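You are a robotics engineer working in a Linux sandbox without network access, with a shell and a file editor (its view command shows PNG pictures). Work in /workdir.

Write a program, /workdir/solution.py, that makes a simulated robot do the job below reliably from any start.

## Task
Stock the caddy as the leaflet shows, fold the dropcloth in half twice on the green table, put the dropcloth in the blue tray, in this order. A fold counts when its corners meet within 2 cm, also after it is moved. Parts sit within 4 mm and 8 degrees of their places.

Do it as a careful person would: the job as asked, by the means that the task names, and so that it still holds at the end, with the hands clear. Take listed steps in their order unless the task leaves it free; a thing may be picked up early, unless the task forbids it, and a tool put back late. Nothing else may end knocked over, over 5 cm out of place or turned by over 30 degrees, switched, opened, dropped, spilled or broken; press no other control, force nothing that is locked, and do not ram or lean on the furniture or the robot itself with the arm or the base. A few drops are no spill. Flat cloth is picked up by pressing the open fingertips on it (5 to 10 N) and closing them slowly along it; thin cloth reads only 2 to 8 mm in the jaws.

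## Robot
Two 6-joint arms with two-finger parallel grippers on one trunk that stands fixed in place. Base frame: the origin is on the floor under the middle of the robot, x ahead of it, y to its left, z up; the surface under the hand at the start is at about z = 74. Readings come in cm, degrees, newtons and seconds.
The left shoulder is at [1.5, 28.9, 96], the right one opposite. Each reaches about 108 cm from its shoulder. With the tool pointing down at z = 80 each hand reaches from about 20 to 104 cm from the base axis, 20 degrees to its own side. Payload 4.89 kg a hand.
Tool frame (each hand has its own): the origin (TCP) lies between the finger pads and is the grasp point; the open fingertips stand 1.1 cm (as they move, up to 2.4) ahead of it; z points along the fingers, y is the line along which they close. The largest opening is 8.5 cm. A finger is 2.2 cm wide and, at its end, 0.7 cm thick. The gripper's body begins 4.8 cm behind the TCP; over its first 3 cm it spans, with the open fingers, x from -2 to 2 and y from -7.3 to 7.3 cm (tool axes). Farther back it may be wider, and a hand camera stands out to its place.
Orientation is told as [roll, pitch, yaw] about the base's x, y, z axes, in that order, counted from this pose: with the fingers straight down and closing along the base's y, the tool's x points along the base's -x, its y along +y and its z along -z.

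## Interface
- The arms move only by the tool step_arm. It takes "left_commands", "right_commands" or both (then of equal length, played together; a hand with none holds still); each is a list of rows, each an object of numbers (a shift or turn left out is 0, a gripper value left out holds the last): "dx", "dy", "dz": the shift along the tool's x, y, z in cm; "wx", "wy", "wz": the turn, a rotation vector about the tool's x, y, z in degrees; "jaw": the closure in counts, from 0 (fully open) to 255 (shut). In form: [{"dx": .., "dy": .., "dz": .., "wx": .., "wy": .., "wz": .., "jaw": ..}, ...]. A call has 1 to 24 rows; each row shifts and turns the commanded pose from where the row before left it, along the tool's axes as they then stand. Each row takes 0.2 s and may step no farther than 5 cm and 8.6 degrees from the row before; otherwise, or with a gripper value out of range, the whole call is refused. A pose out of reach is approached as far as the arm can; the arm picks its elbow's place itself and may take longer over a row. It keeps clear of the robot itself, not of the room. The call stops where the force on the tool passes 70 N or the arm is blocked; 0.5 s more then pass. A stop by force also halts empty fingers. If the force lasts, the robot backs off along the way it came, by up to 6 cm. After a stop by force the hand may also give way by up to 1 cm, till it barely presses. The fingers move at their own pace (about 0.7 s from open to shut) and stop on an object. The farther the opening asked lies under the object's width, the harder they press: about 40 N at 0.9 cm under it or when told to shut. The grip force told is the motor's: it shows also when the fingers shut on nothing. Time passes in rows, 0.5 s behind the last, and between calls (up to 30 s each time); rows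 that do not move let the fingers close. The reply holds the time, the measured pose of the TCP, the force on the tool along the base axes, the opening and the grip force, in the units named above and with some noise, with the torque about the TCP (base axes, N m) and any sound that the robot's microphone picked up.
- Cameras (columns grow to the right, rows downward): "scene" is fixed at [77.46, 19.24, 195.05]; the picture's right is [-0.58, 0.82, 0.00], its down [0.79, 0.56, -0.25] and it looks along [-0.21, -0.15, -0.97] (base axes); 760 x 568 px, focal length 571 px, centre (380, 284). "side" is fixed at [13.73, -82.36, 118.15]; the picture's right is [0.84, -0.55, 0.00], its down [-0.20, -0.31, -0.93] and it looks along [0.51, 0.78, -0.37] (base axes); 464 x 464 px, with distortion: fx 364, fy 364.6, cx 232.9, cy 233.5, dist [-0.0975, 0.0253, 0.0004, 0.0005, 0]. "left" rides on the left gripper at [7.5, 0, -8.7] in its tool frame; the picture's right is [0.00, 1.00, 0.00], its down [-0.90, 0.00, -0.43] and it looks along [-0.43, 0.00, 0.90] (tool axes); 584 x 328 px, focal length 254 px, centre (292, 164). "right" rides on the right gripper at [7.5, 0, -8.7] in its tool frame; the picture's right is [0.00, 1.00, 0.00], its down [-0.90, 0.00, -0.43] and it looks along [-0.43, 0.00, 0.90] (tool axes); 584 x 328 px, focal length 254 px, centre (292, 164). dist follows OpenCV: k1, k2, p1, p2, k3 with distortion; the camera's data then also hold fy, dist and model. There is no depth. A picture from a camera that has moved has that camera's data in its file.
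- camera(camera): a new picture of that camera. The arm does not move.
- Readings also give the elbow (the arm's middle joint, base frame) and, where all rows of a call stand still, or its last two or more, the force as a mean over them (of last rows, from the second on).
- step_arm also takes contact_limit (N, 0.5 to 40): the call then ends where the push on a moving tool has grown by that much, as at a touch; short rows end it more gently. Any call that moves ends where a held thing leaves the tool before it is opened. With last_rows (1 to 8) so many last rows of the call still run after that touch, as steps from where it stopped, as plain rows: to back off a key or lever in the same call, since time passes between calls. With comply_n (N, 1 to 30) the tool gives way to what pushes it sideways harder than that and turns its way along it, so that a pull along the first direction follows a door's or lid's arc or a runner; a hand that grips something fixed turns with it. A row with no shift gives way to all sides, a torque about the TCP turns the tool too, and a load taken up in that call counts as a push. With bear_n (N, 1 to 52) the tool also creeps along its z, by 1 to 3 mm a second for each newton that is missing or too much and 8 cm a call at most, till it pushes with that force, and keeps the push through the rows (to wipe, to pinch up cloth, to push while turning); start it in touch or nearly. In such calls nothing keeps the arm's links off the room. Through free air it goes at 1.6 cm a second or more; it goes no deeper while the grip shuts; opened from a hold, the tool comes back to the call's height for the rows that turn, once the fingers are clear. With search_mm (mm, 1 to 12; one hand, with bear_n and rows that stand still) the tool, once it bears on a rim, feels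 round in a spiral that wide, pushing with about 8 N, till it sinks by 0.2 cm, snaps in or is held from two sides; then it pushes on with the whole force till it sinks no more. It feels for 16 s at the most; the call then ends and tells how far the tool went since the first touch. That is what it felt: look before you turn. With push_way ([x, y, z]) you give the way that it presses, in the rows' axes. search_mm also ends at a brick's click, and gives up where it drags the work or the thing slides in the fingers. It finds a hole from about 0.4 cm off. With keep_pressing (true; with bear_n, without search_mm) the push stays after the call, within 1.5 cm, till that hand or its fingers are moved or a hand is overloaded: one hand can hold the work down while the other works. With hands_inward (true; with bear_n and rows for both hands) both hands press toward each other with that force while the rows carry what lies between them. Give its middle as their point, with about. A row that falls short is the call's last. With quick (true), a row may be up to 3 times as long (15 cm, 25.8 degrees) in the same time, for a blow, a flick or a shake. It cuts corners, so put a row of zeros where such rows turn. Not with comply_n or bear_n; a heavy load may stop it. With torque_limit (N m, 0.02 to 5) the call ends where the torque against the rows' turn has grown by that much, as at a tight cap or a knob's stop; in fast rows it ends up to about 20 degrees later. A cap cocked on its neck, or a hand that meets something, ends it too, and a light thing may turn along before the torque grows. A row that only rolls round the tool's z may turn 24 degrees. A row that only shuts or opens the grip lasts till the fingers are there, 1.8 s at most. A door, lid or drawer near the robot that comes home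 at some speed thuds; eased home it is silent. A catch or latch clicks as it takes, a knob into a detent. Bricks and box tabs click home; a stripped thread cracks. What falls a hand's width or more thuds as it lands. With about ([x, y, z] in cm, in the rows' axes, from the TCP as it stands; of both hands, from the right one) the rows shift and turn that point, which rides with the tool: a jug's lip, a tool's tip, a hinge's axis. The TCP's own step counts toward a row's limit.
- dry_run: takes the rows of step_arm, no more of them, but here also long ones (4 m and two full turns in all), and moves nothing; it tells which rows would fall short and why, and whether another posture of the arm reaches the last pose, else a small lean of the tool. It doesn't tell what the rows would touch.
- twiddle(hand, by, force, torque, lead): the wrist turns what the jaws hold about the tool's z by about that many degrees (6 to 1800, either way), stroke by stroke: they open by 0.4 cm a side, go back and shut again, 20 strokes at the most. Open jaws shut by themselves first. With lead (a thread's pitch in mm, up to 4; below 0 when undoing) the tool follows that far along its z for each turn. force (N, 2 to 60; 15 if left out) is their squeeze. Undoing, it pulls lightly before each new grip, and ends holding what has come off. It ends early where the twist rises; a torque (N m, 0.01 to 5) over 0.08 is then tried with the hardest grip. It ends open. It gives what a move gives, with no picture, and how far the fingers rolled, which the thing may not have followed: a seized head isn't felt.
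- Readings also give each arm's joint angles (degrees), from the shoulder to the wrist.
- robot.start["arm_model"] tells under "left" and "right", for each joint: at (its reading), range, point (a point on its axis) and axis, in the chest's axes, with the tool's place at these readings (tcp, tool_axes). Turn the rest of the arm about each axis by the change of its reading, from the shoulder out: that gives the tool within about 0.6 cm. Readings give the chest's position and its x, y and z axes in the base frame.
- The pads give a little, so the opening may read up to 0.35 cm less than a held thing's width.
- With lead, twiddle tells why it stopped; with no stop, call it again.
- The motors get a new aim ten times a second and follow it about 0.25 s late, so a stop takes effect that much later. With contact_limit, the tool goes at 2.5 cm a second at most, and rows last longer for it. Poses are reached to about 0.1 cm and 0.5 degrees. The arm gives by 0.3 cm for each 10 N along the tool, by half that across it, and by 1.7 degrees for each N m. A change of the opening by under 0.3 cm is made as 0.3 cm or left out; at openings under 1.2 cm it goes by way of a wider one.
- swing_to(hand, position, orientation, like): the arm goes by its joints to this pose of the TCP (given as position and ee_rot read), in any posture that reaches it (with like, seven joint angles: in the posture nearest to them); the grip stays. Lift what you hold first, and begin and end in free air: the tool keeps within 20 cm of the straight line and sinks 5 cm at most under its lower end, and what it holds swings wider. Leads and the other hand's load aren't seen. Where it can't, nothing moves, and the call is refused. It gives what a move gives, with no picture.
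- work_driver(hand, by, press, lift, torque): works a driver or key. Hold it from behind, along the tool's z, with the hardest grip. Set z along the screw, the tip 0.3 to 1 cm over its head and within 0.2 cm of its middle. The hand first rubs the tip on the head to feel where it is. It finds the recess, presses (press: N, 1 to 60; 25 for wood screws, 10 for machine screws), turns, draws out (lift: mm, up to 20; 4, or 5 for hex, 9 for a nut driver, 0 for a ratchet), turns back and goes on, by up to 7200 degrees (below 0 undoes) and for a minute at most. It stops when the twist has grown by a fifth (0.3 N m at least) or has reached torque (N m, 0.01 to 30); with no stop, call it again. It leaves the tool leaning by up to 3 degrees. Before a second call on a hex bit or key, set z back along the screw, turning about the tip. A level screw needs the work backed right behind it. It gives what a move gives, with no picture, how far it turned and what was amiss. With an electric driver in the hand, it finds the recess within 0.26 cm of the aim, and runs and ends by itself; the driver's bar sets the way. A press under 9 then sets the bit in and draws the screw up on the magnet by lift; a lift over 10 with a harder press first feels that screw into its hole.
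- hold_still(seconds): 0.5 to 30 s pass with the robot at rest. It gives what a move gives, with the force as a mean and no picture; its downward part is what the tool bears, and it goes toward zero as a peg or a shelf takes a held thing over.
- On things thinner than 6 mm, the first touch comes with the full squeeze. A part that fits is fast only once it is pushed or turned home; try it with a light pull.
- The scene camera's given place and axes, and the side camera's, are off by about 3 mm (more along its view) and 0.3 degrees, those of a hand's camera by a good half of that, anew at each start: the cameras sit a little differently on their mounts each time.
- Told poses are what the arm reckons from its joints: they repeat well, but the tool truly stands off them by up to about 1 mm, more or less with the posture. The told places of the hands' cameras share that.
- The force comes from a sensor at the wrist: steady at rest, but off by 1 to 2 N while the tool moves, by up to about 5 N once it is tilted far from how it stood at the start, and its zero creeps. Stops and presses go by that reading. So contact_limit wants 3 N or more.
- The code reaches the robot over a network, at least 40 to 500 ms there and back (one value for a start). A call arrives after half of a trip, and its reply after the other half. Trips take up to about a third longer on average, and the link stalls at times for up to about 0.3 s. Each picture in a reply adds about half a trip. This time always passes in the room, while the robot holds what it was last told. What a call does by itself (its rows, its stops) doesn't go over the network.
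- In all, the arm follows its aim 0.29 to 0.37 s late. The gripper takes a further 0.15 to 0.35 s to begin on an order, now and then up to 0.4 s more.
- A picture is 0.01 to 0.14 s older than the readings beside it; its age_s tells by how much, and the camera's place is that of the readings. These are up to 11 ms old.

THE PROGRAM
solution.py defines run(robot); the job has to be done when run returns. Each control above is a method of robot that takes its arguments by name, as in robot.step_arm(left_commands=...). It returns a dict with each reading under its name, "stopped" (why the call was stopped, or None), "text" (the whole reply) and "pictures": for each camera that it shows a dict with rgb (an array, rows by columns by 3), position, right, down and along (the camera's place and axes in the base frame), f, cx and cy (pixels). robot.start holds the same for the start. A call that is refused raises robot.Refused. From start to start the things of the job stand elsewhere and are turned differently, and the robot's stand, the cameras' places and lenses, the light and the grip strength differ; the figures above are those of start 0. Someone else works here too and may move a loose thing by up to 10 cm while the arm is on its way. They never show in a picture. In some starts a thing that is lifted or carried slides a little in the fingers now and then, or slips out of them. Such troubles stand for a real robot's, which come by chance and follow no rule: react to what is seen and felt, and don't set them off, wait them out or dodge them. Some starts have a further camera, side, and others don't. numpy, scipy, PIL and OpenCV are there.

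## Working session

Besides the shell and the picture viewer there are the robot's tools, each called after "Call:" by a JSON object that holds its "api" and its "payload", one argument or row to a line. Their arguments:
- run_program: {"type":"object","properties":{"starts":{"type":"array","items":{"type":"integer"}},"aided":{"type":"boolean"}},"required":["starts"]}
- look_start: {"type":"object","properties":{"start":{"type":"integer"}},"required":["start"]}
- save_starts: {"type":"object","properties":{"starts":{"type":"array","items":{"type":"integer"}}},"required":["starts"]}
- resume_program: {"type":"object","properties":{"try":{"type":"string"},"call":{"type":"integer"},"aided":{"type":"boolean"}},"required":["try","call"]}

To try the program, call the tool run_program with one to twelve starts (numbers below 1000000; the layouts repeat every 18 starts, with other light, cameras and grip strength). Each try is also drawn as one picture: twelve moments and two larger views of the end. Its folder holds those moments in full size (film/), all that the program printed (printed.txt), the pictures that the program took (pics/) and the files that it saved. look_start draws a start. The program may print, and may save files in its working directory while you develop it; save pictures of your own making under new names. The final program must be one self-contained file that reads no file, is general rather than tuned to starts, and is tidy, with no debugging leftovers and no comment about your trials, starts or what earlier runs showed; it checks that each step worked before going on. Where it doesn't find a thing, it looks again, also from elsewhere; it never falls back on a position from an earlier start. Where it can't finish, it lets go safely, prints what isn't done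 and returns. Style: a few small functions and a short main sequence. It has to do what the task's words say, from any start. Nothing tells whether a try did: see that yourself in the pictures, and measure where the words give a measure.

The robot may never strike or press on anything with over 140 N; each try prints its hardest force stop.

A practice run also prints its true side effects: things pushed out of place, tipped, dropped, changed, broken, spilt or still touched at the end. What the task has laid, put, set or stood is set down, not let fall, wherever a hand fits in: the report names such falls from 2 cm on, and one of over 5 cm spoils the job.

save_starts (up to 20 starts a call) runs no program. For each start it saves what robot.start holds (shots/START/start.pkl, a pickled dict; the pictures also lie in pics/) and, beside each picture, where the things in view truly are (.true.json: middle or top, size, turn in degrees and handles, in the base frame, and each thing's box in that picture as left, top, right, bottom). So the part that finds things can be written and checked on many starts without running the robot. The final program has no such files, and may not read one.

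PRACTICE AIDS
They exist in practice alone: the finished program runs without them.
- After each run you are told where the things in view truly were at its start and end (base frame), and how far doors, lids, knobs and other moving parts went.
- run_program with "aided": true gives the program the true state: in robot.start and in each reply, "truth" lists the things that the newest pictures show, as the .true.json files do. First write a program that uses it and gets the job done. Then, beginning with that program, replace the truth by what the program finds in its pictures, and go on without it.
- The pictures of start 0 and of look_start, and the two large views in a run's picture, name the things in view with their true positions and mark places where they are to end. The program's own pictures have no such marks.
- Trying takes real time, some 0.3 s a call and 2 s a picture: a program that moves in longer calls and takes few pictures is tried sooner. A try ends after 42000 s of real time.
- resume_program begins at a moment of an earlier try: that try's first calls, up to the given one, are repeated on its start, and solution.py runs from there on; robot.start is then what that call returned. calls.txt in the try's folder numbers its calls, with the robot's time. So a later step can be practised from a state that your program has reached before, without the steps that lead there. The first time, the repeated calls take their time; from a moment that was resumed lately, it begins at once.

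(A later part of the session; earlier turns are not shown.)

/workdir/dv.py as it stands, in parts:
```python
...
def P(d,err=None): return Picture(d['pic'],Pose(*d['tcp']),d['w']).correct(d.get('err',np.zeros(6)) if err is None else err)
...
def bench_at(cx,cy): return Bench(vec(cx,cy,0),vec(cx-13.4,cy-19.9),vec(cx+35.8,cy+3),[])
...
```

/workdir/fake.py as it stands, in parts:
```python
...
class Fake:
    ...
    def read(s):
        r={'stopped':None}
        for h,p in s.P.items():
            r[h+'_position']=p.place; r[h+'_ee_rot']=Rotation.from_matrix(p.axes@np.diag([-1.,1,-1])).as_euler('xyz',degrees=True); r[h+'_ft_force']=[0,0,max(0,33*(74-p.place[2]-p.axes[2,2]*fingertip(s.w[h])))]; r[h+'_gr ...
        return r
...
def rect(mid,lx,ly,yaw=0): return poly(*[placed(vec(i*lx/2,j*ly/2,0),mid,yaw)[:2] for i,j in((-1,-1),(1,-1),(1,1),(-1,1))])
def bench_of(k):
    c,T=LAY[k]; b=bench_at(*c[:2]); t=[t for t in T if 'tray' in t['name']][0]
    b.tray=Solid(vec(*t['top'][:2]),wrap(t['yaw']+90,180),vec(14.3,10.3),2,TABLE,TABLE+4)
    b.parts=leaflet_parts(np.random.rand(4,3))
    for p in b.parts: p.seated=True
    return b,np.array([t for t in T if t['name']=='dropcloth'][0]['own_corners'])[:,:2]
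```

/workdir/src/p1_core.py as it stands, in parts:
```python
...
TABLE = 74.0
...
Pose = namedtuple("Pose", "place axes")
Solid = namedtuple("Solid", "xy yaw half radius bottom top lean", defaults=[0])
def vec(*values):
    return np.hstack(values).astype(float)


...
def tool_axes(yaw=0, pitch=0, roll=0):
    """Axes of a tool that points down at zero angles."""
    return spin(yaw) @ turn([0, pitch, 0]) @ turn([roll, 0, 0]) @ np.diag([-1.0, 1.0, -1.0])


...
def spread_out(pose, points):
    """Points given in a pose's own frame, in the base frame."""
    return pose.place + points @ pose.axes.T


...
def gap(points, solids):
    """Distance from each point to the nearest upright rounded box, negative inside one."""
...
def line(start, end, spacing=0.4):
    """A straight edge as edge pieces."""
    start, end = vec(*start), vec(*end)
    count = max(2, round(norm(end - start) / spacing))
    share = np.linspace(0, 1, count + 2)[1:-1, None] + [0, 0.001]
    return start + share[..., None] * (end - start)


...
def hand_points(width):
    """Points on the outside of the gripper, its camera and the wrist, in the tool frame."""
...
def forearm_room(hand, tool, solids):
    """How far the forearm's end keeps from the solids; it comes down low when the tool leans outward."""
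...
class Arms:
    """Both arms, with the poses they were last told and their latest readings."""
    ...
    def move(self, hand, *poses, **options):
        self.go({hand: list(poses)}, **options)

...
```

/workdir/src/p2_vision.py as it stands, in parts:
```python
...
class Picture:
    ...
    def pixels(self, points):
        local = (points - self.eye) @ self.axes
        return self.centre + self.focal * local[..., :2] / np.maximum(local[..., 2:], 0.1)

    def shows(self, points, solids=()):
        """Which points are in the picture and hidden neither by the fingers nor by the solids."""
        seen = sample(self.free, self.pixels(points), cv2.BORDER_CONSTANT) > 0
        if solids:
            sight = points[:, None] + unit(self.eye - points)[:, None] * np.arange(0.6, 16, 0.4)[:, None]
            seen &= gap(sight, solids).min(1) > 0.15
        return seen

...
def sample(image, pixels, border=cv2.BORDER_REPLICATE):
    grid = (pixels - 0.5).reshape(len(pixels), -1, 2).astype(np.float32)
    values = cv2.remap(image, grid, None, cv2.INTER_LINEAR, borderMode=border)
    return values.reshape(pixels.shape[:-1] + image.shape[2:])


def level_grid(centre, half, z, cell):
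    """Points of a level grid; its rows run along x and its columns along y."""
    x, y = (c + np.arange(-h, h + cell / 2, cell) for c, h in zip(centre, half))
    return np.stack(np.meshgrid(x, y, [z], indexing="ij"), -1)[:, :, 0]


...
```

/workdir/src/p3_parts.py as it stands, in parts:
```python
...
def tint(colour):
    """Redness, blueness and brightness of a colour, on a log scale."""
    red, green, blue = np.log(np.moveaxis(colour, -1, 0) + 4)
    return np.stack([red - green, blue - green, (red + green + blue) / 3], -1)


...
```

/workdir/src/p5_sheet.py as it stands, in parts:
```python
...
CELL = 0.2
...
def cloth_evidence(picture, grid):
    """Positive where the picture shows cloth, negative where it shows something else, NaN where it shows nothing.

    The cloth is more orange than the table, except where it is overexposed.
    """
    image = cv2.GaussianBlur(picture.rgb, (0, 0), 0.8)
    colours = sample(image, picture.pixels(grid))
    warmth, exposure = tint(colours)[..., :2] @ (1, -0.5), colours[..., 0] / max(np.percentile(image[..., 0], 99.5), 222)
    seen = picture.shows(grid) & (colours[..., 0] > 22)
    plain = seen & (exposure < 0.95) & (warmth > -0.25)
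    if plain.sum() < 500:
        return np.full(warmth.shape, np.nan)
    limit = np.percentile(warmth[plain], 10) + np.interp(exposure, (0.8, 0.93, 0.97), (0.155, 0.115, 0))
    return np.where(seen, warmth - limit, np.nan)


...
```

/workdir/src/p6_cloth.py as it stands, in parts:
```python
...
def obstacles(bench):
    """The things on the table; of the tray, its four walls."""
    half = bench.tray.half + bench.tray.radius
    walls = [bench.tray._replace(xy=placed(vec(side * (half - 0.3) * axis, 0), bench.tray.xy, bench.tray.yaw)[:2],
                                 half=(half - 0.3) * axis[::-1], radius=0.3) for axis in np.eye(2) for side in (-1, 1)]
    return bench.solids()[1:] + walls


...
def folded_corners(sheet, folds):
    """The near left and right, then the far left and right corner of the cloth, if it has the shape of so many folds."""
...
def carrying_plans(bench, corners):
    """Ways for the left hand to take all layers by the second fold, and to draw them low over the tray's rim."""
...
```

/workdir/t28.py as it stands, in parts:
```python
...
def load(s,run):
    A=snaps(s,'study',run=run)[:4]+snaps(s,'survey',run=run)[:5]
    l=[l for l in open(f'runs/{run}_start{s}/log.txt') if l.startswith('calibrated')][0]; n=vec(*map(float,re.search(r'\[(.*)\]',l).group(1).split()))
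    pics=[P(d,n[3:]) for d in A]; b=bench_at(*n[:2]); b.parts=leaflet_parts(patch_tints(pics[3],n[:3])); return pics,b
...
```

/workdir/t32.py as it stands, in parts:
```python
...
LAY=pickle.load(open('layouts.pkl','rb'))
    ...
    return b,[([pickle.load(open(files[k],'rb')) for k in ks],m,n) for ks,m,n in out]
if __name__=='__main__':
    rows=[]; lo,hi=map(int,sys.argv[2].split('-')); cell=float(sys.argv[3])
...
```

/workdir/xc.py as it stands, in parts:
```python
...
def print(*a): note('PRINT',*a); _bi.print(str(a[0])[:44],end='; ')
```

View /workdir/v/a.png

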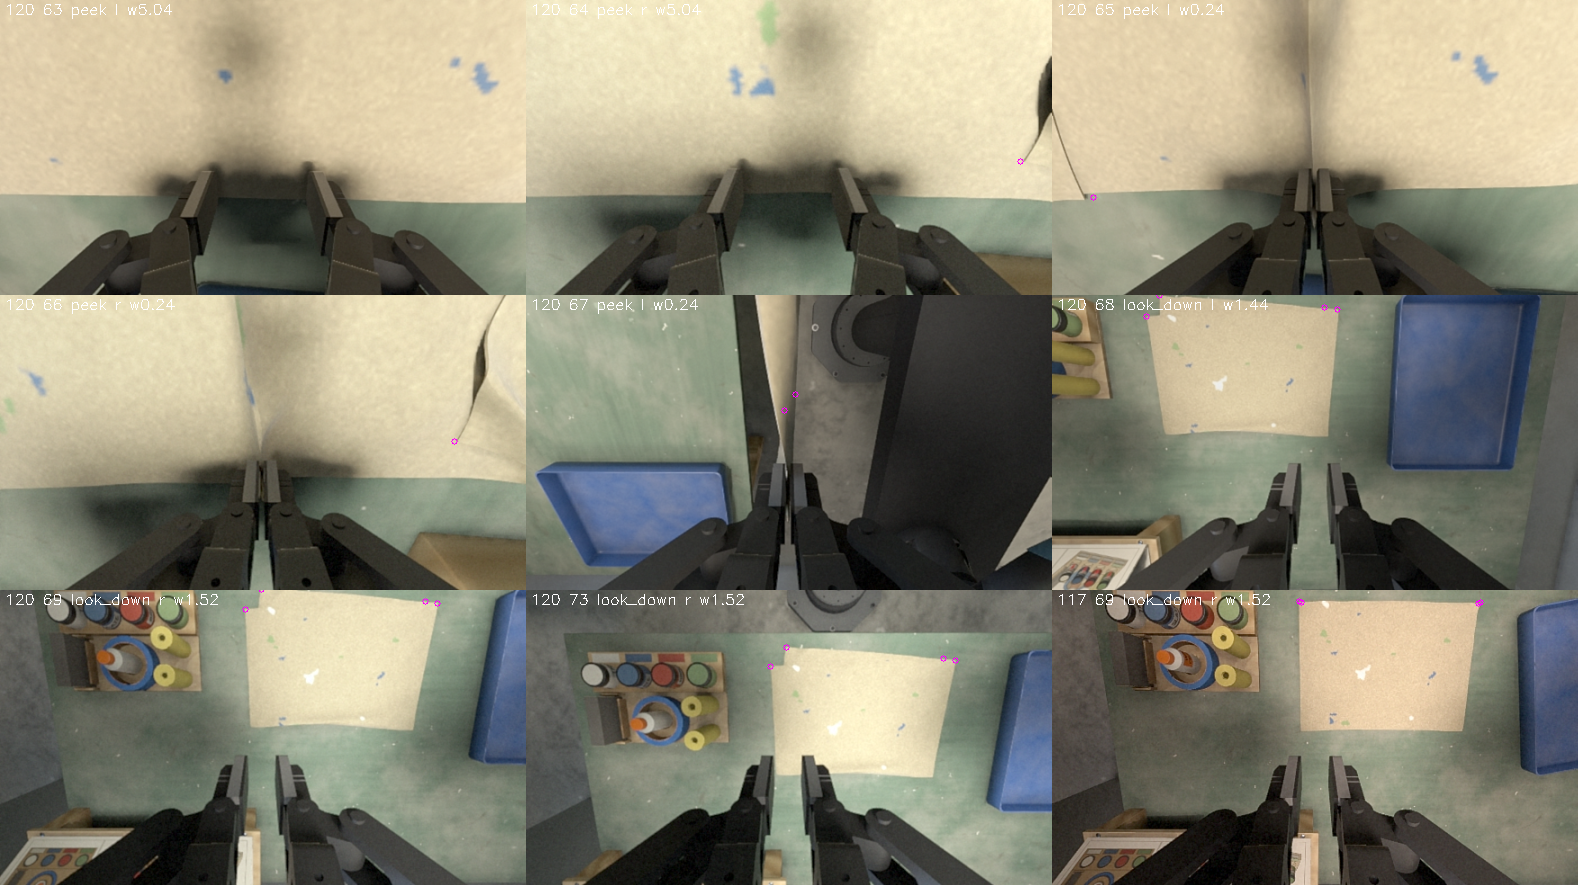

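```bash
cd /workdir && cat > t54.py <<'EOF'
import re,sys,glob
for f in sorted(sum([glob.glob(f'runs/{r}_start*/log.txt') for r in sys.argv[1:]],[])):
    L=open(f).read().split('\n')
    for i,l in enumerate(L):
        if l.startswith('PINCH'):
            ms=re.findall(r'\((\w) \[[^\]]*\] \S+ (\S+) ([\d.]+)\)',l)
            if len(ms)==2 or any(float(m[2])<20 for m in ms):
                print(f[5:18],l[:110])
                j=i
                while 'PLAN' not in L[j] and i-j<30: j-=1
                for k in range(j,i):
                    m=re.match(r'  > (\w+) (\w) (\d+) \[(.*?)\] .* F \[(.*?)\] w (\S+) (\S+) t (\S+) \d+ ?(.*)',L[k])
                    if m and m.group(1) in('play','take_hold') and m.group(3) not in('19','20','18','17','16','21'): print('     ',m.group(1)[:4],m.group(2),m.group(3),m.group(4).split()[-1],'F',m.group(5),'w',m.group(6),m.group(7),m.group(8),m.group(9)[:40])
EOF
python3 t54.py 026 019 | cut -c1-140
```

```text
026_start108/ PINCH ((l [61.47 31.63] 86.35 0.24 25.40) (r [59.46  0.07] -93.65 0.24 25.70)) 
      take l 5 76.23 F 0.0, 0.9, 3.0 w 5.0 0.7 723.6 
      take r 5 76.24 F -0.1, -0.2, 1.7 w 5.08 0.5 723.6 
      play l 3 76.2 F -1.3, 1.1, 7.7 w 5.04 1.3 725.1 
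      play r 3 76.21 F -1.4, -0.4, 4.7 w 5.08 0.3 725.1 
      play l 3 76.21 F -1.2, 1.4, 7.7 w 5.04 1.2 726.5 
      play r 3 76.2 F -1.2, -0.8, 6.9 w 5.08 0.9 726.5 
      play l 12 76.55 F 0.8, -0.1, 7.0 w 0.48 4.1 737.3 
      play r 12 76.55 F 1.9, 0.2, 6.0 w 0.48 3.4 737.3 
      take l 3 78.77 F -0.2, 1.1, 0.3 w 0.24 25.4 739.6 
      take r 3 78.71 F 0.2, -0.4, -0.5 w 0.24 25.7 739.6 
026_start109/ PINCH ((l [73.36 40.8 ] 91.97 0.29 4.60) (r [74.43  9.61] -88.03 0.29 8.00)) 
      take l 5 76.25 F -0.6, -0.5, 2.3 w 5.04 0.7 547.3 
      take r 5 76.24 F 0.1, -0.6, 1.8 w 5.04 0.1 547.3 
      play l 3 76.23 F -1.2, -0.5, 6.5 w 5.08 0.5 548.9 
      play r 3 76.21 F 0.0, -0.5, 6.1 w 5.04 0.2 548.9 
      play l 12 76.6 F -0.4, -1.1, 6.6 w 0.32 5.2 559.0 
      play r 12 76.58 F 0.6, 1.3, 5.6 w 0.29 7.8 559.0 
      take l 3 78.86 F -0.6, -0.8, -0.1 w 0.29 4.6 560.9 
      take r 3 78.78 F -0.1, -0.1, -0.6 w 0.29 8.0 560.9 
026_start109/ PINCH ((l [69.09 18.11] -0.39 0.56 4.10) (r [47.77 18.25] -0.39 0.59 5.70)) 
      take l 12 77.68 F -0.4, -0.9, 0.5 w 5.0 0.0 590.3 
      take r 12 77.73 F 0.2, 0.1, 0.4 w 4.97 0.0 590.3 
      take l 5 76.31 F -0.8, -0.5, 4.5 w 5.0 0.0 593.5 
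      take r 5 76.35 F -0.3, -0.8, 3.8 w 5.0 0.5 593.5 
      play l 3 76.3 F -1.3, -0.2, 5.6 w 5.0 0.8 595.0 
      play r 3 76.32 F -0.8, -1.2, 5.7 w 5.0 1.1 595.0 
      play l 3 76.29 F -2.1, -0.2, 7.6 w 5.04 1.1 596.6 
      play r 3 76.31 F -1.1, -1.4, 8.0 w 5.04 1.9 596.6 
      play l 12 76.61 F -0.9, -2.1, 6.5 w 0.56 4.8 606.6 
      play r 12 76.66 F -1.0, -1.1, 8.2 w 0.59 5.8 606.6 
      take l 3 78.75 F -0.1, -0.6, -0.6 w 0.56 4.1 608.5 
      take r 3 78.79 F 0.0, -0.7, -0.9 w 0.59 5.7 608.5 
026_start110/ PINCH ((l [44.42 30.11] 40.06 0.32 16.40)) 
      take l 12 77.52 F -0.4, 0.3, 0.5 w 5.52 0.0 346.5 
      take l 5 76.2 F -1.1, 0.3, 6.1 w 5.56 1.2 348.6 
      play l 13 76.68 F 1.4, -1.1, 7.0 w 0.32 16.5 358.9 
      take l 3 78.96 F 0.1, 0.5, -0.3 w 0.32 16.4 360.6 
026_start110/ PINCH ((l [56.7  17.15] -8.39 0.40 8.90)) 
      take l 12 77.54 F 0.1, 0.1, 0.7 w 5.52 0.2 414.2 
      take l 5 76.27 F -0.6, 0.7, 7.1 w 5.56 1.6 416.3 
      play l 13 76.72 F -0.4, 0.6, 5.3 w 0.48 11.8 426.0 
      take l 3 78.97 F 0.1, 0.8, -0.3 w 0.4 8.9 427.7 
026_start110/ PINCH ((l [60.05 16.71] -21.07 0.57 5.10)) 
      take l 12 77.46 F 0.0, 0.1, 1.4 w 5.48 0.1 547.8 
      take l 5 76.24 F -1.6, 1.0, 8.1 w 5.52 1.2 550.0 
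      play l 13 76.71 F 0.1, 0.6, 7.2 w 0.67 9.0 558.9 
      take l 3 78.9 F -0.2, 0.5, 0.0 w 0.57 5.1 560.5 
026_start110/ PINCH ((l [37.41 14.99] 90.13 0.53 4.50)) 
      take l 5 76.35 F 0.8, -0.5, 7.8 w 5.52 1.7 618.1 
      play l 13 76.85 F 0.4, -1.2, 8.4 w 0.63 8.0 626.8 
      take l 3 79.02 F -0.6, 0.7, -0.2 w 0.53 4.5 628.5 
026_start110/ PINCH ((l [38.15 21.65] 14.86 0.44 13.10)) 
      take l 12 77.46 F 0.0, 0.7, 0.6 w 5.56 0.0 683.1 
      take l 5 76.26 F -1.7, 0.7, 8.8 w 5.61 2.1 685.1 
      play l 13 76.64 F 1.0, 0.2, -0.1 w 0.44 13.0 695.2 
      take l 3 78.85 F 0.1, 0.2, -0.8 w 0.44 13.1 696.9 
026_start110/ PINCH ((l [44.55 18.43] 109.79 0.53 7.30)) 
      take l 5 76.52 F -0.5, 0.5, 4.2 w 4.81 0.1 754.6 stopped in row 5 (left hand): the force 
      play l 3 76.38 F 0.4, 0.9, 6.3 w 5.35 1.3 756.1 
      play l 13 76.81 F -0.2, 2.4, 7.9 w 0.57 7.9 766.4 
      take l 3 79.1 F -0.4, 0.7, -0.3 w 0.53 7.3 768.1 
026_start114/ PINCH ((l [66.31 12.68] 21.53 0.44 9.20)) 
      take l 10 77.58 F 0.3, -0.1, 1.1 w 5.49 0.2 551.0 
      take l 5 76.32 F 0.1, -1.1, 6.8 w 5.51 1.8 552.8 
      play l 13 76.8 F -0.4, 0.1, 5.4 w 0.47 9.9 562.8 
      take l 3 79.0 F -0.4, -0.3, -0.1 w 0.44 9.2 564.2 
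026_start114/ PINCH ((l [56.78  8.12] 59.12 0.39 5.80)) 
      take l 15 77.58 F 0.1, -0.3, 1.1 w 5.51 0.3 845.6 
      take l 5 76.43 F 0.7, 0.1, 8.3 w 5.59 2.3 847.3 
      play l 13 76.89 F -1.7, 1.1, 9.9 w 0.47 10.1 856.0 
      take l 3 78.98 F 0.1, -0.2, 0.0 w 0.39 5.8 857.4 
026_start117/ PINCH ((l [59.5  19.78] 35.11 0.47 5.10)) 
      take l 11 77.64 F 0.1, -0.2, 0.1 w 5.54 0.4 328.4 
      take l 5 76.37 F -1.4, -0.8, 6.5 w 5.58 1.8 330.4 
      play l 13 76.87 F -0.6, -0.9, 7.3 w 0.7 15.3 339.9 
      take l 3 79.08 F 0.3, -0.3, -0.3 w 0.47 5.1 341.5 
026_start117/ PINCH ((l [68.86 23.02] 97.93 0.23 37.80) (r [73.23 -8.39] -82.07 0.23 38.00)) 
      take l 5 76.25 F -0.5, -1.0, 4.3 w 5.07 0.9 475.1 
      take r 5 76.29 F -0.4, -0.5, 2.8 w 5.03 0.6 475.1 
      play l 3 76.24 F -1.4, -0.8, 6.3 w 5.07 1.3 476.5 
      play r 3 76.27 F -0.8, -0.4, 5.9 w 5.03 0.4 476.5 
      play l 12 76.58 F -0.5, 0.2, 6.0 w 0.35 4.0 487.2 
      play r 12 76.6 F 1.1, 1.0, 5.2 w 0.23 37.8 487.2 
      take l 3 78.68 F -0.1, 0.1, -1.0 w 0.23 37.8 489.6 
      take r 3 78.75 F 0.0, 0.1, -0.5 w 0.23 38.0 489.6 
026_start117/ PINCH ((l [64.21  1.24] 0.32 0.51 7.30) (r [42.51  1.11] 0.32 0.62 13.90)) 
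      take l 13 77.71 F 1.0, -0.6, 0.3 w 5.03 0.1 514.3 
      take r 13 77.64 F -0.2, -0.2, 0.1 w 5.03 0.0 514.3 
      take l 5 76.3 F 0.0, -0.3, 2.2 w 5.03 0.6 516.9 
      take r 5 76.35 F -1.5, -1.2, 5.9 w 5.07 0.6 516.9 
      play l 3 76.28 F -0.7, 0.5, 6.1 w 5.07 0.7 518.4 
      play r 3 76.34 F -1.4, -1.1, 6.1 w 5.07 0.4 518.4 
      play l 12 76.62 F -1.6, 0.7, 5.4 w 0.51 6.8 528.1 
      play r 12 76.7 F 0.2, -0.1, 6.8 w 0.62 14.5 528.1 
      take l 3 78.83 F -0.5, -1.5, -0.8 w 0.51 7.3 529.7 
      take r 3 78.88 F -0.4, -0.1, -0.6 w 0.62 13.9 529.7 
026_start118/ PINCH ((r [ 67.12 -10.84] -17.76 0.64 13.50)) 
      take r 12 77.47 F -0.2, -0.3, 0.4 w 5.52 0.0 612.3 
      take r 5 76.23 F -0.5, -0.3, 5.2 w 5.56 0.3 614.4 
      play r 3 76.22 F -1.5, -0.8, 6.9 w 5.56 0.5 615.8 
      play r 13 76.74 F -0.6, -1.0, 7.4 w 0.96 22.0 621.1 
      take r 3 78.82 F 0.0, -0.6, -0.7 w 0.64 13.5 622.8 
026_start120/ PINCH ((l [73.75 13.08] 96.27 0.24 29.20) (r [ 77.19 -18.19] -83.73 0.24 11.20)) 
      take l 5 76.28 F 0.2, -0.2, 1.9 w 5.04 0.9 460.9 
      take r 5 76.36 F -0.8, -1.4, 5.0 w 5.08 0.2 460.9 
      play l 3 76.26 F -0.5, 0.1, 6.1 w 5.08 0.2 463.1 
      play r 3 76.35 F -0.3, -0.8, 7.4 w 5.04 0.2 463.1 
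      play l 12 76.58 F -0.6, -0.3, 5.2 w 0.48 2.3 472.2 
      play r 12 76.92 F -1.3, 0.0, 13.5 w 0.64 23.5 472.2 
      take l 3 78.82 F 0.0, 0.8, -0.5 w 0.24 29.2 474.4 
      take r 3 78.77 F -0.3, -0.7, -0.7 w 0.24 11.2 474.4 
026_start120/ PINCH ((l [73.11 14.52] 99.80 0.24 3.30) (r [ 78.53 -16.92] -80.20 0.24 28.70)) 
      take l 5 76.29 F -0.2, 0.4, 1.9 w 5.04 0.4 816.3 
      take r 5 76.34 F -0.3, -1.1, 1.4 w 5.08 0.6 816.3 
      play l 3 76.26 F -0.9, 0.7, 6.3 w 5.08 0.6 817.7 
      play r 3 76.32 F -1.4, -1.2, 5.2 w 5.08 0.4 817.7 
      play l 3 76.26 F -0.6, 0.6, 5.9 w 5.08 0.8 819.1 
      play r 3 76.31 F -2.1, -1.2, 7.5 w 5.12 1.4 819.1 
      play l 12 76.76 F -1.9, 0.1, 11.0 w 0.72 16.7 825.3 
      play r 12 76.66 F 2.0, 0.0, 8.4 w 0.24 28.6 825.3 
      take l 3 78.71 F -0.3, -0.2, -0.3 w 0.24 3.3 826.8 
      take r 3 78.73 F -0.6, 0.6, -0.7 w 0.24 28.7 826.8 
026_start122/ PINCH ((l [54.76 13.91] 126.97 0.59 13.00)) 
      take l 22 77.57 F -0.1, -0.3, -0.7 w 5.51 0.1 816.1 
      take l 5 76.36 F 0.7, 0.2, 6.0 w 5.59 1.5 818.6 
      play l 13 76.94 F -2.5, 0.3, 10.0 w 1.37 22.3 823.5 
      take l 3 78.91 F -0.3, -0.5, -1.5 w 0.59 13.0 826.3 
026_start124/ PINCH ((l [59.28 20.21] -31.99 0.24 19.30)) 
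      take l 11 77.61 F -0.8, -0.1, 0.7 w 5.47 0.0 377.6 
      take l 5 76.34 F -1.0, 0.5, 6.2 w 5.56 1.3 379.6 
      play l 13 76.75 F -0.7, 0.2, 5.2 w 0.48 4.0 388.2 
      take l 3 79.01 F -0.7, -0.3, 0.3 w 0.24 19.3 390.4 
026_start124/ PINCH ((l [72.18 26.59] -18.45 0.24 19.80)) 
      take l 5 76.19 F -1.0, -0.1, 3.5 w 5.47 0.2 470.6 
      play l 3 76.17 F -1.8, 0.3, 6.8 w 5.53 0.8 472.0 
      play l 13 76.6 F 0.0, 0.2, 6.7 w 0.44 3.5 481.2 
      take l 3 78.81 F -0.8, -0.3, 0.2 w 0.24 19.8 483.4 
026_start124/ PINCH ((l [ 49.8  -11.86] -10.14 0.24 19.60)) 
      take l 13 77.76 F -0.9, -0.2, 1.5 w 5.03 0.0 568.8 
      take l 5 76.28 F -1.1, 0.6, 3.3 w 5.08 0.1 570.7 
      play l 3 76.27 F -1.8, 1.3, 5.7 w 5.08 0.3 572.1 
      play l 3 76.26 F -0.9, -0.2, 9.0 w 5.03 1.0 574.5 
      play l 12 76.59 F 0.5, 1.9, 9.2 w 0.24 20.1 579.1 
      take l 3 78.75 F -0.5, 0.3, 0.1 w 0.24 19.6 580.7 
026_start124/ PINCH ((r [47.69 -3.6 ] -33.49 0.48 2.70)) 
      take r 11 77.54 F 1.4, -0.7, -0.4 w 5.53 0.1 614.4 
      take r 5 76.23 F 0.5, -1.0, 3.4 w 5.56 0.9 616.3 
      play r 3 76.23 F 0.6, 0.2, 6.5 w 5.47 1.5 618.4 
      play r 13 76.65 F 2.5, -0.9, 6.5 w 0.53 4.7 627.0 
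      take r 3 78.86 F 1.5, 0.1, -0.7 w 0.48 2.7 628.6 
026_start124/ PINCH ((l [44.03  6.86] 123.05 0.24 19.50)) 
      take l 22 77.48 F -0.3, 0.4, 1.2 w 5.44 0.0 710.5 
      take l 5 76.16 F -0.7, 1.1, 6.2 w 5.47 0.8 712.4 
      play l 3 76.15 F -1.7, 1.7, 9.4 w 5.53 1.2 713.9 
      play l 13 76.57 F -0.1, 0.0, 5.7 w 0.24 20.3 718.5 
      take l 3 78.77 F -0.3, 0.1, 0.9 w 0.24 19.5 720.0 
026_start124/ PINCH ((l [ 48.77 -16.  ] 1.71 0.27 9.70)) 
      take l 14 77.63 F -0.3, -0.2, 1.1 w 5.03 0.1 756.3 
      take l 5 76.33 F -1.4, 0.3, 4.4 w 5.08 0.9 758.2 
      play l 3 76.31 F -1.8, 0.1, 7.3 w 5.0 0.8 760.3 
      play l 12 76.68 F 0.9, 0.1, 7.2 w 0.27 9.0 768.5 
      take l 3 78.83 F -0.3, 0.0, 0.2 w 0.27 9.7 770.1 
```

```bash
cd /workdir && cat > t55.py <<'EOF'
exec(open('t32.py').read().split("if __name__")[0])
# evidence diagnostics: run start snap...
rows=[]
for a in sys.argv[1:]:
    run,s,n=a.split(':'); b=bench_at(*LAY[int(s)%18][0][:2])
    d=pickle.load(open(glob.glob(f'runs/{run}_start{s}/snap{int(n):03d}*')[0],'rb')); p=P(d)
    image=cv2.GaussianBlur(p.rgb,(0,0),0.8); t=tint(image); w=t[...,0]-0.5*t[...,1]
    im=bgr(d); ww=cv2.applyColorMap(np.clip((w+0.3)/0.9*255,0,255).astype(np.uint8),cv2.COLORMAP_TURBO)
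    grid=level_grid(b.corner+(33.5,75),(33,47),TABLE+0.2,CELL); col=sample(image,p.pixels(grid)); wg=tint(col)[...,:2]@(1,-0.5); seen=p.shows(grid)&(col[...,0]>22)
    h=np.zeros((328,400,3),np.uint8); c,e=np.histogram(wg[seen],90,(-0.4,0.5))
    for k,v in enumerate(c): cv2.line(h,(k*4,327),(k*4,327-int(300*v/c.max())),(255,255,255) if k%10 else (0,0,255),3)
    cv2.putText(h,a+' '+d['hand'],(4,14),0,0.5,(0,255,255))
    rows.append(np.hstack([im,ww,h]))
cv2.imwrite('v/a.png',np.vstack(rows))
EOF
grep -n -E "snap.*look_down|^sheet" runs/026_start110/log.txt | head -12; grep -n -E "snap.*look_down|^sheet" runs/026_start114/log.txt | head -12;  grep -A12 "STATE 2" runs/026_start109/log.txt | head -24 | cut -c1-420
```

```text
226:  snap 46 look_down l
230:  snap 47 look_down l
231:  snap 48 look_down r
234:  snap 49 look_down l
235:  snap 50 look_down r
237:sheet 300.97 True (([46.45 33.36] 1.07) ([37.7   6.62] 0.91) ([41.78 33.25] 1.07) ([31.48 12.62] 0.84)) False
254:  snap 51 look_down r
256:  snap 52 look_down r
258:sheet 4323.25 False (([87.08 79.02] 0.00)) False
271:  snap 53 look_down l
272:  snap 54 look_down r
275:  snap 55 look_down l
224:  snap 46 look_down l
228:  snap 47 look_down l
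229:  snap 48 look_down r
231:sheet 295.69 True (([66.36 -7.32] 0.41) ([66.32 20.25] 1.02)) False
250:  snap 49 look_down r
252:  snap 50 look_down r
254:sheet 4191.60 False (([107.18  69.1 ] 0.00)) False
267:  snap 51 look_down l
268:  snap 52 look_down r
270:sheet 417.13 True (([79.84  0.27] 0.72) ([56.83 -7.1 ] 1.04) ([79.96  8.71] 0.90)) False
291:  snap 53 look_down r
293:  snap 54 look_down r
STATE 2 True ERR2 0.99
  > park r 9 [42.08, -31.86, 112.16] [0.0, 0.1, 0.1] F [0.0, -0.1, 0.0] w 1.48 0.0 t 635.6 4900 
  > look_down l 6 [75.22, 57.19, 108.68] [0.1, 15.2, 0.1] F [-0.5, -0.8, 1.4] w 1.57 0.0 t 638.4 4909 
  snap 76 look_down l
tray ([74.66 66.6 ] 3.74 [14.62 10.77] 2 74.00 78.00 0)
PRINT dropcloth: there is no room to handle the cloth
  > put_down l 1 [75.24, 57.15, 108.65] [0.3, 15.1, 0.1] F [-0.5, -0.9, 0.5] w 3.24 0.2 t 640.5 4915 
  > park l 8 [41.97, 68.06, 112.2] [0.1, -0.1, 0.1] F [-0.2, -0.5, 0.2] w 3.24 0.1 t 643.8 4924 
  > put_down r 1 [42.13, -31.85, 112.16] [0.0, 0.1, 0.1] F [-0.1, 0.0, -0.3] w 3.2 0.0 t 645.5 4928 
  > park r 1 [42.13, -31.85, 112.16] [0.0, 0.1, 0.1] F [0.1, -0.1, -0.5] w 3.2 0.2 t 647.0 4932 
  unreachable ((r ([ 68.78   3.09 113.56])))
  > look_down l 10 [68.73, 33.05, 113.39] [0.1, 15.2, -0.1] F [-0.2, -0.7, 0.5] w 1.57 0.1 t 651.4 4945 
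  > look_down r 10 [61.78, 2.99, 114.5] [0.0, 5.0, 0.1] F [-0.3, -1.0, -0.5] w 1.48 0.1 t 651.4 4945 
--
STATE 2 True ERR2 0.99
  > park r 9 [41.9, -31.93, 111.94] [0.3, 0.0, 0.1] F [0.3, 0.0, 0.0] w 1.48 0.0 t 655.5 4958 
  > look_down l 6 [75.22, 57.14, 108.45] [-0.1, 15.1, -0.1] F [-0.4, -1.3, 1.0] w 1.57 0.1 t 658.3 4967 
  snap 79 look_down l
tray ([74.68 66.62] 3.54 [14.63 10.74] 2 74.00 78.00 0)
PRINT dropcloth: there is no room to handle the cloth
  > put_down l 1 [75.23, 57.12, 108.42] [0.0, 15.1, -0.1] F [-0.2, -1.4, 0.2] w 3.24 0.0 t 660.4 4973 
  > park l 8 [42.04, 68.1, 111.93] [0.1, 0.0, -0.1] F [-0.2, -0.2, -0.3] w 3.24 0.1 t 663.3 4980 
  > put_down r 1 [41.98, -31.93, 112.0] [0.0, 0.1, 0.1] F [0.0, -0.5, -0.6] w 3.2 0.1 t 664.9 4985 
  > park r 1 [41.98, -31.93, 112.0] [0.0, 0.1, 0.1] F [0.3, -0.6, -0.7] w 3.2 0.0 t 666.5 4989 
```

```bash
cd /workdir && python3 t55.py 026:110:51 026:110:52 026:114:49 026:114:50 026:122:50
```

```text
(no output)
```

View /workdir/v/a.png

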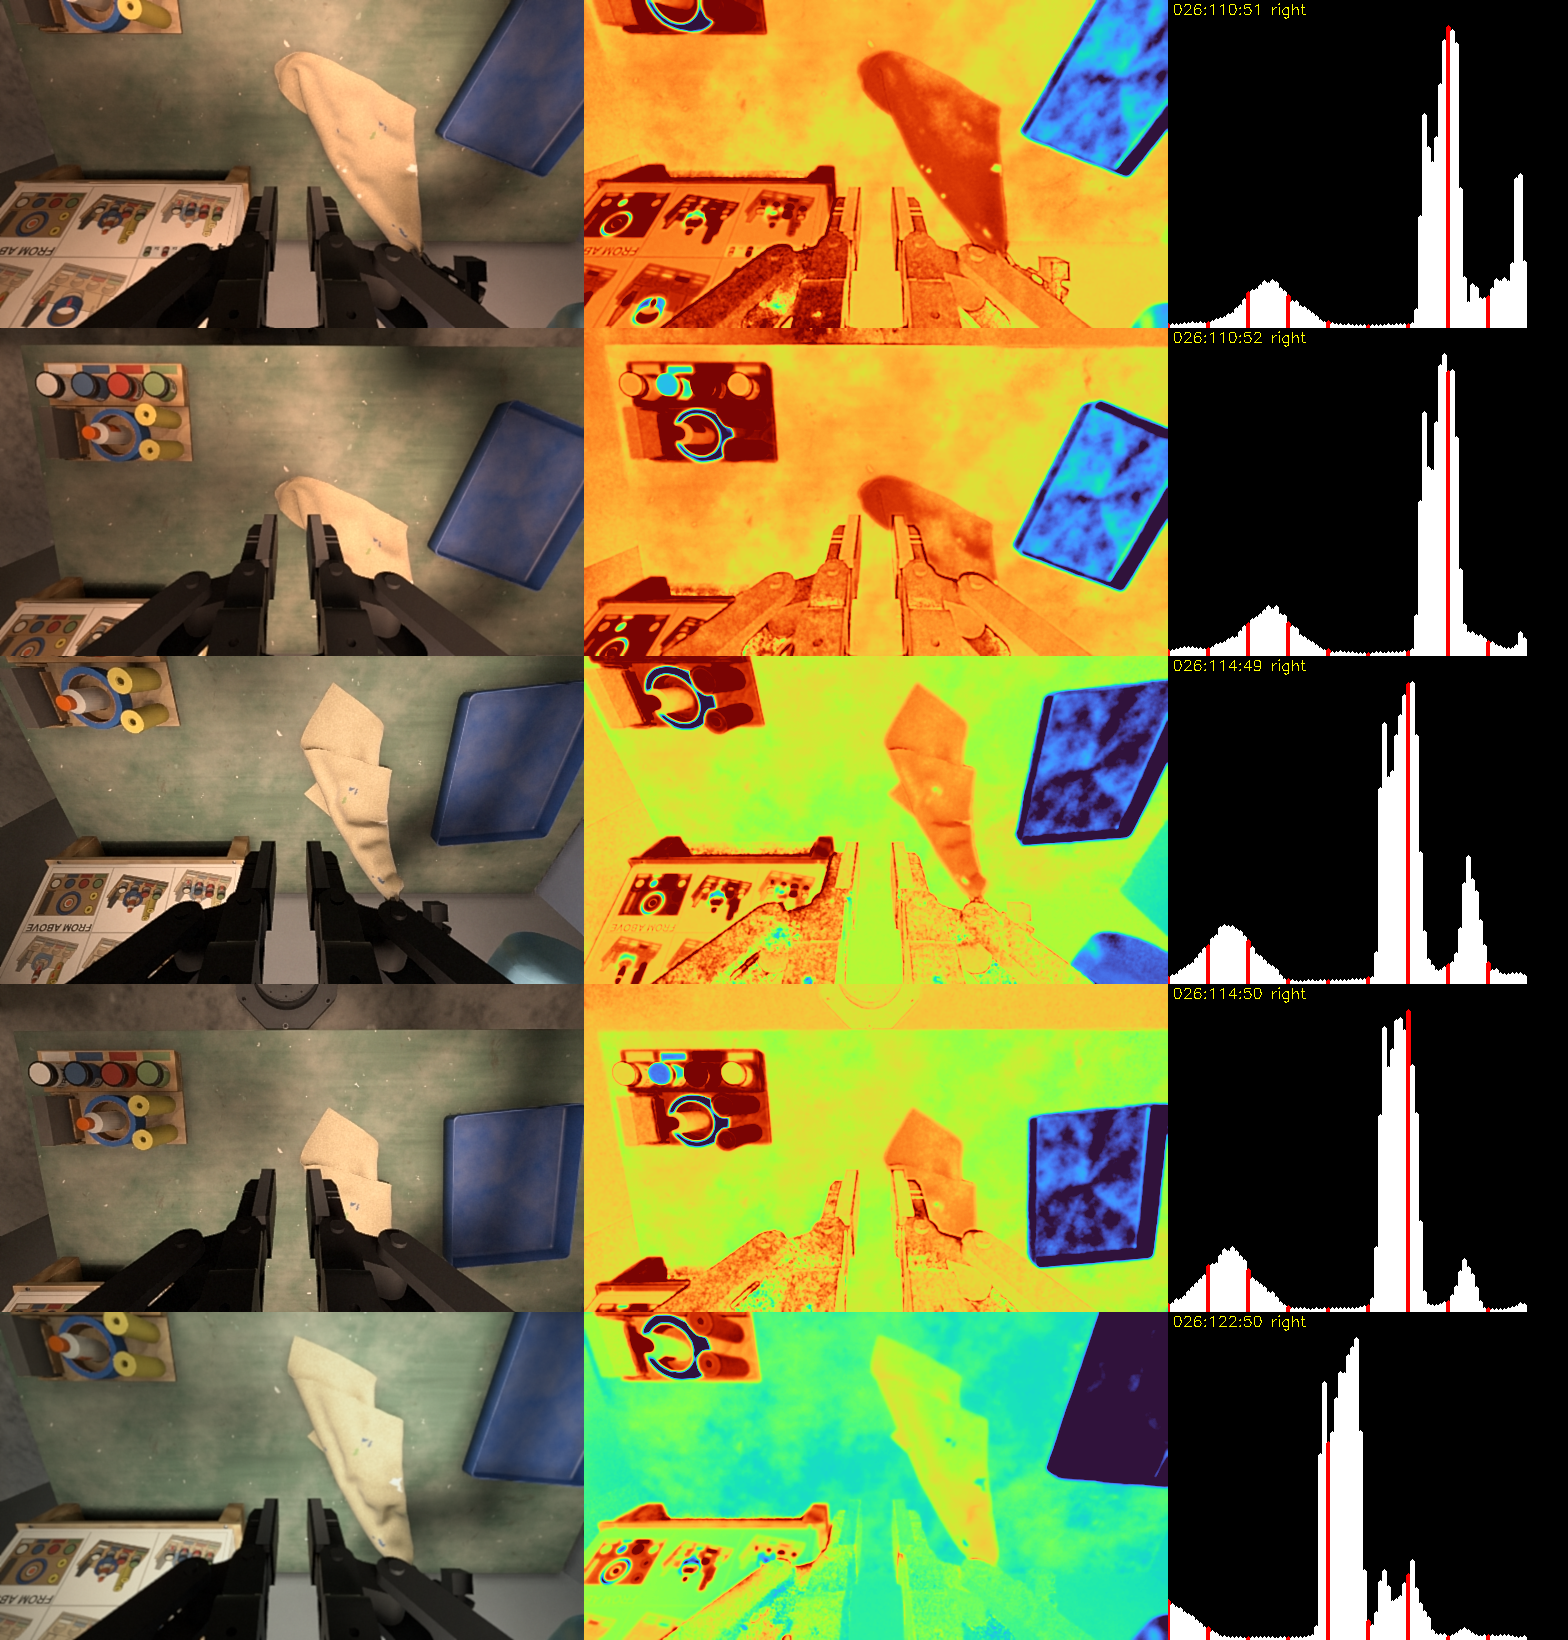

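```bash
cd /workdir && python3 - <<'EOF'
import re
s=open('src/p5_sheet.py').read()
s=s.replace('''    plain = seen & (exposure < 0.95) & (warmth > -0.25)
    if plain.sum() < 500:
        return np.full(warmth.shape, np.nan)
    limit = np.percentile(warmth[plain], 10) + np.interp(exposure, (0.8, 0.93, 0.97), (0.155, 0.115, 0))
''','''    plain = warmth[seen & (exposure < 0.95)]
    if len(plain) < 500:
        return np.full(warmth.shape, np.nan)
    table = np.percentile(plain[plain > np.percentile(plain, 40) - 0.2], 10)
    limit = table + np.interp(exposure, (0.8, 0.93, 0.97), (0.155, 0.115, 0))
''')
open('src/p5_sheet.py','w').write(s)
EOF
python3 t32.py 026 0-6 0.25 110 114; grep -E "^FOLD|^STATE [12]" runs/026_start1{08,09,17}/log.txt | uniq | head -12; grep -E "^bench" runs/026_start109/log.txt;  grep -E "CLOTH state" runs/026_start109/log.txt | tail -1
cat > t56.py <<'EOF'
exec(open('fake.py').read())
b,c=bench_of(1); R=Fake(); arms=Arms(R); print(b.caddy,b.corner,b.shelf,b.tray)
b.tray=Solid(vec(74.66,66.6),3.74,vec(14.62,10.77),2,74,78)
arms.move(LEFT,Pose(vec(75.22,57.19,108.68),tool_axes(0,15)))
for plan in carrying_plans(b,folded_corners(rect(vec(64,8),18,25.7),2)):
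    ways=plan.hold.ways(arms,plan.lifting+plan.laying); outside=hand_points(4.5)
    for t in ways[LEFT]:
        h=spread_out(t,outside); print(t.place,t.axes[:,2],'%.1f'%h[outside[:,2]<-2,2].min(),'%.1f %.1f'%(gap(h,obstacles(b)).min(),forearm_room(LEFT,t,obstacles(b))))
EOF
python3 t56.py
```

```text
runs/026_start108/log.txt:FOLD 1 [25.41 25.42] [36.6 34.9] 0.55
runs/026_start108/log.txt:STATE 1 False ERR1 1.10
runs/026_start109/log.txt:FOLD 1 [25.3  25.34] [35.44 35.21] 0.38
runs/026_start109/log.txt:STATE 1 True ERR1 0.71
runs/026_start109/log.txt:FOLD 2 [17.47 18.11] [25.61 25.6 ] 0.39
runs/026_start109/log.txt:STATE 2 True ERR2 0.99
runs/026_start109/log.txt:FOLD 2 [17.58 18.28] [25.66 25.74] 0.35
runs/026_start109/log.txt:STATE 2 True ERR2 0.99
runs/026_start109/log.txt:FOLD 2 [17.46 18.31] [25.82 25.59] 0.36
runs/026_start109/log.txt:STATE 2 True ERR2 0.99
runs/026_start109/log.txt:FOLD 2 [17.41 18.2 ] [25.62 25.66] 0.31
runs/026_start109/log.txt:STATE 2 True ERR2 0.99
bench [ 54.1  -22.96   0.1 ] [-13.4 -19.9] [35.87  3.  ]
CLOTH state ((56.50 -4.90 74.10) (55.90 -4.20 74.10) (55.70 -4.40 74.40) (55.70 -4.70 74.60)) 0.26 75.70 sides [0.92 0.41 0.36 0.96] diag [0.99 0.73]
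[ 54. -23.   0.] [ 40.6 -42.9] [ 89.8 -20. ] Solid(xy=array([74.7, 66.7]), yaw=4.0, half=array([14.3, 10.3]), radius=2, bottom=74.0, top=78.0, lean=0)
[72.96 37.51 95.13] [-0.04  0.   -1.  ] 97.4 15.0 31.0
[72.39  8.   89.13] [-0.04  0.   -1.  ] 91.4 11.5 20.8
[72.39  8.   79.13] [-0.04  0.   -1.  ] 81.4 10.7 10.8
[72.39  8.   77.63] [-0.04  0.   -1.  ] 79.9 10.6 10.5
[72.39  8.   76.13] [-0.04  0.   -1.  ] 78.4 9.6 10.5
[75.3   8.   79.47] [ 0.  0. -1.] 81.9 8.8 10.8
[76.71 16.98 79.97] [ 0.  0. -1.] 82.4 14.2 18.2
[76.1  44.65 81.97] [ 0.  0. -1.] 84.4 5.6 20.2
[75.7  50.63 82.97] [ 0.  0. -1.] 85.4 2.7 21.2
[75.12 59.61 82.97] [ 0.  0. -1.] 85.4 2.7 21.2
[74.46 69.59 79.97] [ 0.  0. -1.] 82.4 4.4 18.2
[74.17 74.08 77.77] [ 0.  0. -1.] 80.2 1.1 16.0
[74.17 74.08 82.47] [ 0.  0. -1.] 84.9 2.2 20.7
[74.17 74.08 94.47] [ 0.  0. -1.] 96.9 14.2 32.7
[72.96 37.51 95.13] [-0.04  0.   -1.  ] 97.4 15.0 31.0
[72.39  8.   89.13] [-0.04  0.   -1.  ] 91.4 11.5 20.8
[72.39  8.   79.13] [-0.04  0.   -1.  ] 81.4 10.7 10.8
[72.39  8.   77.63] [-0.04  0.   -1.  ] 79.9 10.6 10.5
[72.39  8.   76.13] [-0.04  0.   -1.  ] 78.4 9.6 10.5
[75.3   8.   79.47] [ 0.  0. -1.] 81.9 8.8 10.8
[76.71 16.98 79.97] [ 0.  0. -1.] 82.4 9.5 18.2
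[76.1  44.65 81.97] [ 0.  0. -1.] 84.4 5.6 20.2
[75.7  50.63 82.97] [ 0.  0. -1.] 85.4 2.7 21.2
[75.12 59.61 82.97] [ 0.  0. -1.] 85.4 2.7 21.2
[74.46 69.59 79.97] [ 0.  0. -1.] 82.4 4.4 18.2
[74.17 74.08 77.77] [ 0.  0. -1.] 80.2 1.1 16.0
[74.17 74.08 82.47] [ 0.  0. -1.] 84.9 2.2 20.7
[74.17 74.08 94.47] [ 0.  0. -1.] 96.9 14.2 32.7
```

View /workdir/v/a.png

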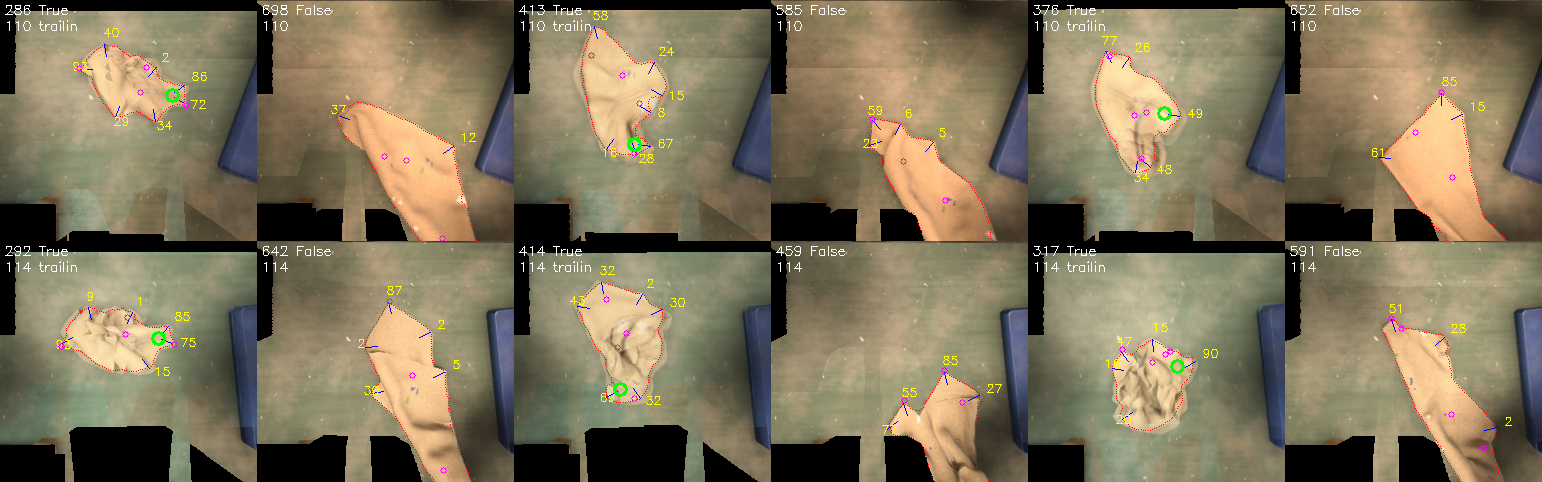

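```bash
cd /workdir && grep -E "^hem|^sheet|STATE" runs/026_start123/log.txt | tail -5 | cut -c1-220; grep -E "^hem" runs/026_start1{08,09,11,17,18,20,21,22,24}/log.txt | cut -c14-120; python3 t32.py 026 5-14 0.3 123 111 124 108 120
```

```text
sheet 652.81 False (([ 41.36 -13.39] 0.20) ([51.42  6.56] 1.10)) False
sheet 1070.35 False (([ 49.25 -26.15] 0.16) ([46.67 15.92] 0.63)) False
sheet 1360.32 False (([36.96  8.14] 0.13) ([ 40.55 -21.59] 0.21) ([81.51 15.15] 0.98)) False
STATE 0 False 
sheet 660.60 False (([47.3  -0.49] 0.36) ([ 54.6  -23.26] 0.45) ([64.3  10.91] 1.15)) False
t108/log.txt:hem [37.23 34.93] [39.63 -0.7 ] (16.67 36.81)
t108/log.txt:hem [36.48 35.35] [34.26 -0.41] (39.43 33.10)
t108/log.txt:hem [36.65 35.22] [34.38 -0.34] (36.08 42.23)
t109/log.txt:hem [47.93 41.97] [49.49  6.18] (46.72 45.62)
t109/log.txt:hem [48.31 41.93] [49.52  6.75] (46.74 46.47)
t117/log.txt:hem [43.82 21.53] [ 48.71 -14.07] (45.30 32.31)
t117/log.txt:hem [43.82 21.56] [ 48.75 -13.82] (48.38 43.88)
t120/log.txt:hem [48.56 12.41] [ 52.45 -22.96] (44.87 34.55)
t120/log.txt:hem [48.68 12.33] [ 52.56 -22.91] (48.25 44.38)
t120/log.txt:hem [48.11 12.28] [ 54.1  -23.17] (45.52 32.67)
t120/log.txt:hem [48.13 12.23] [ 54.24 -23.15] (47.63 42.89)
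```

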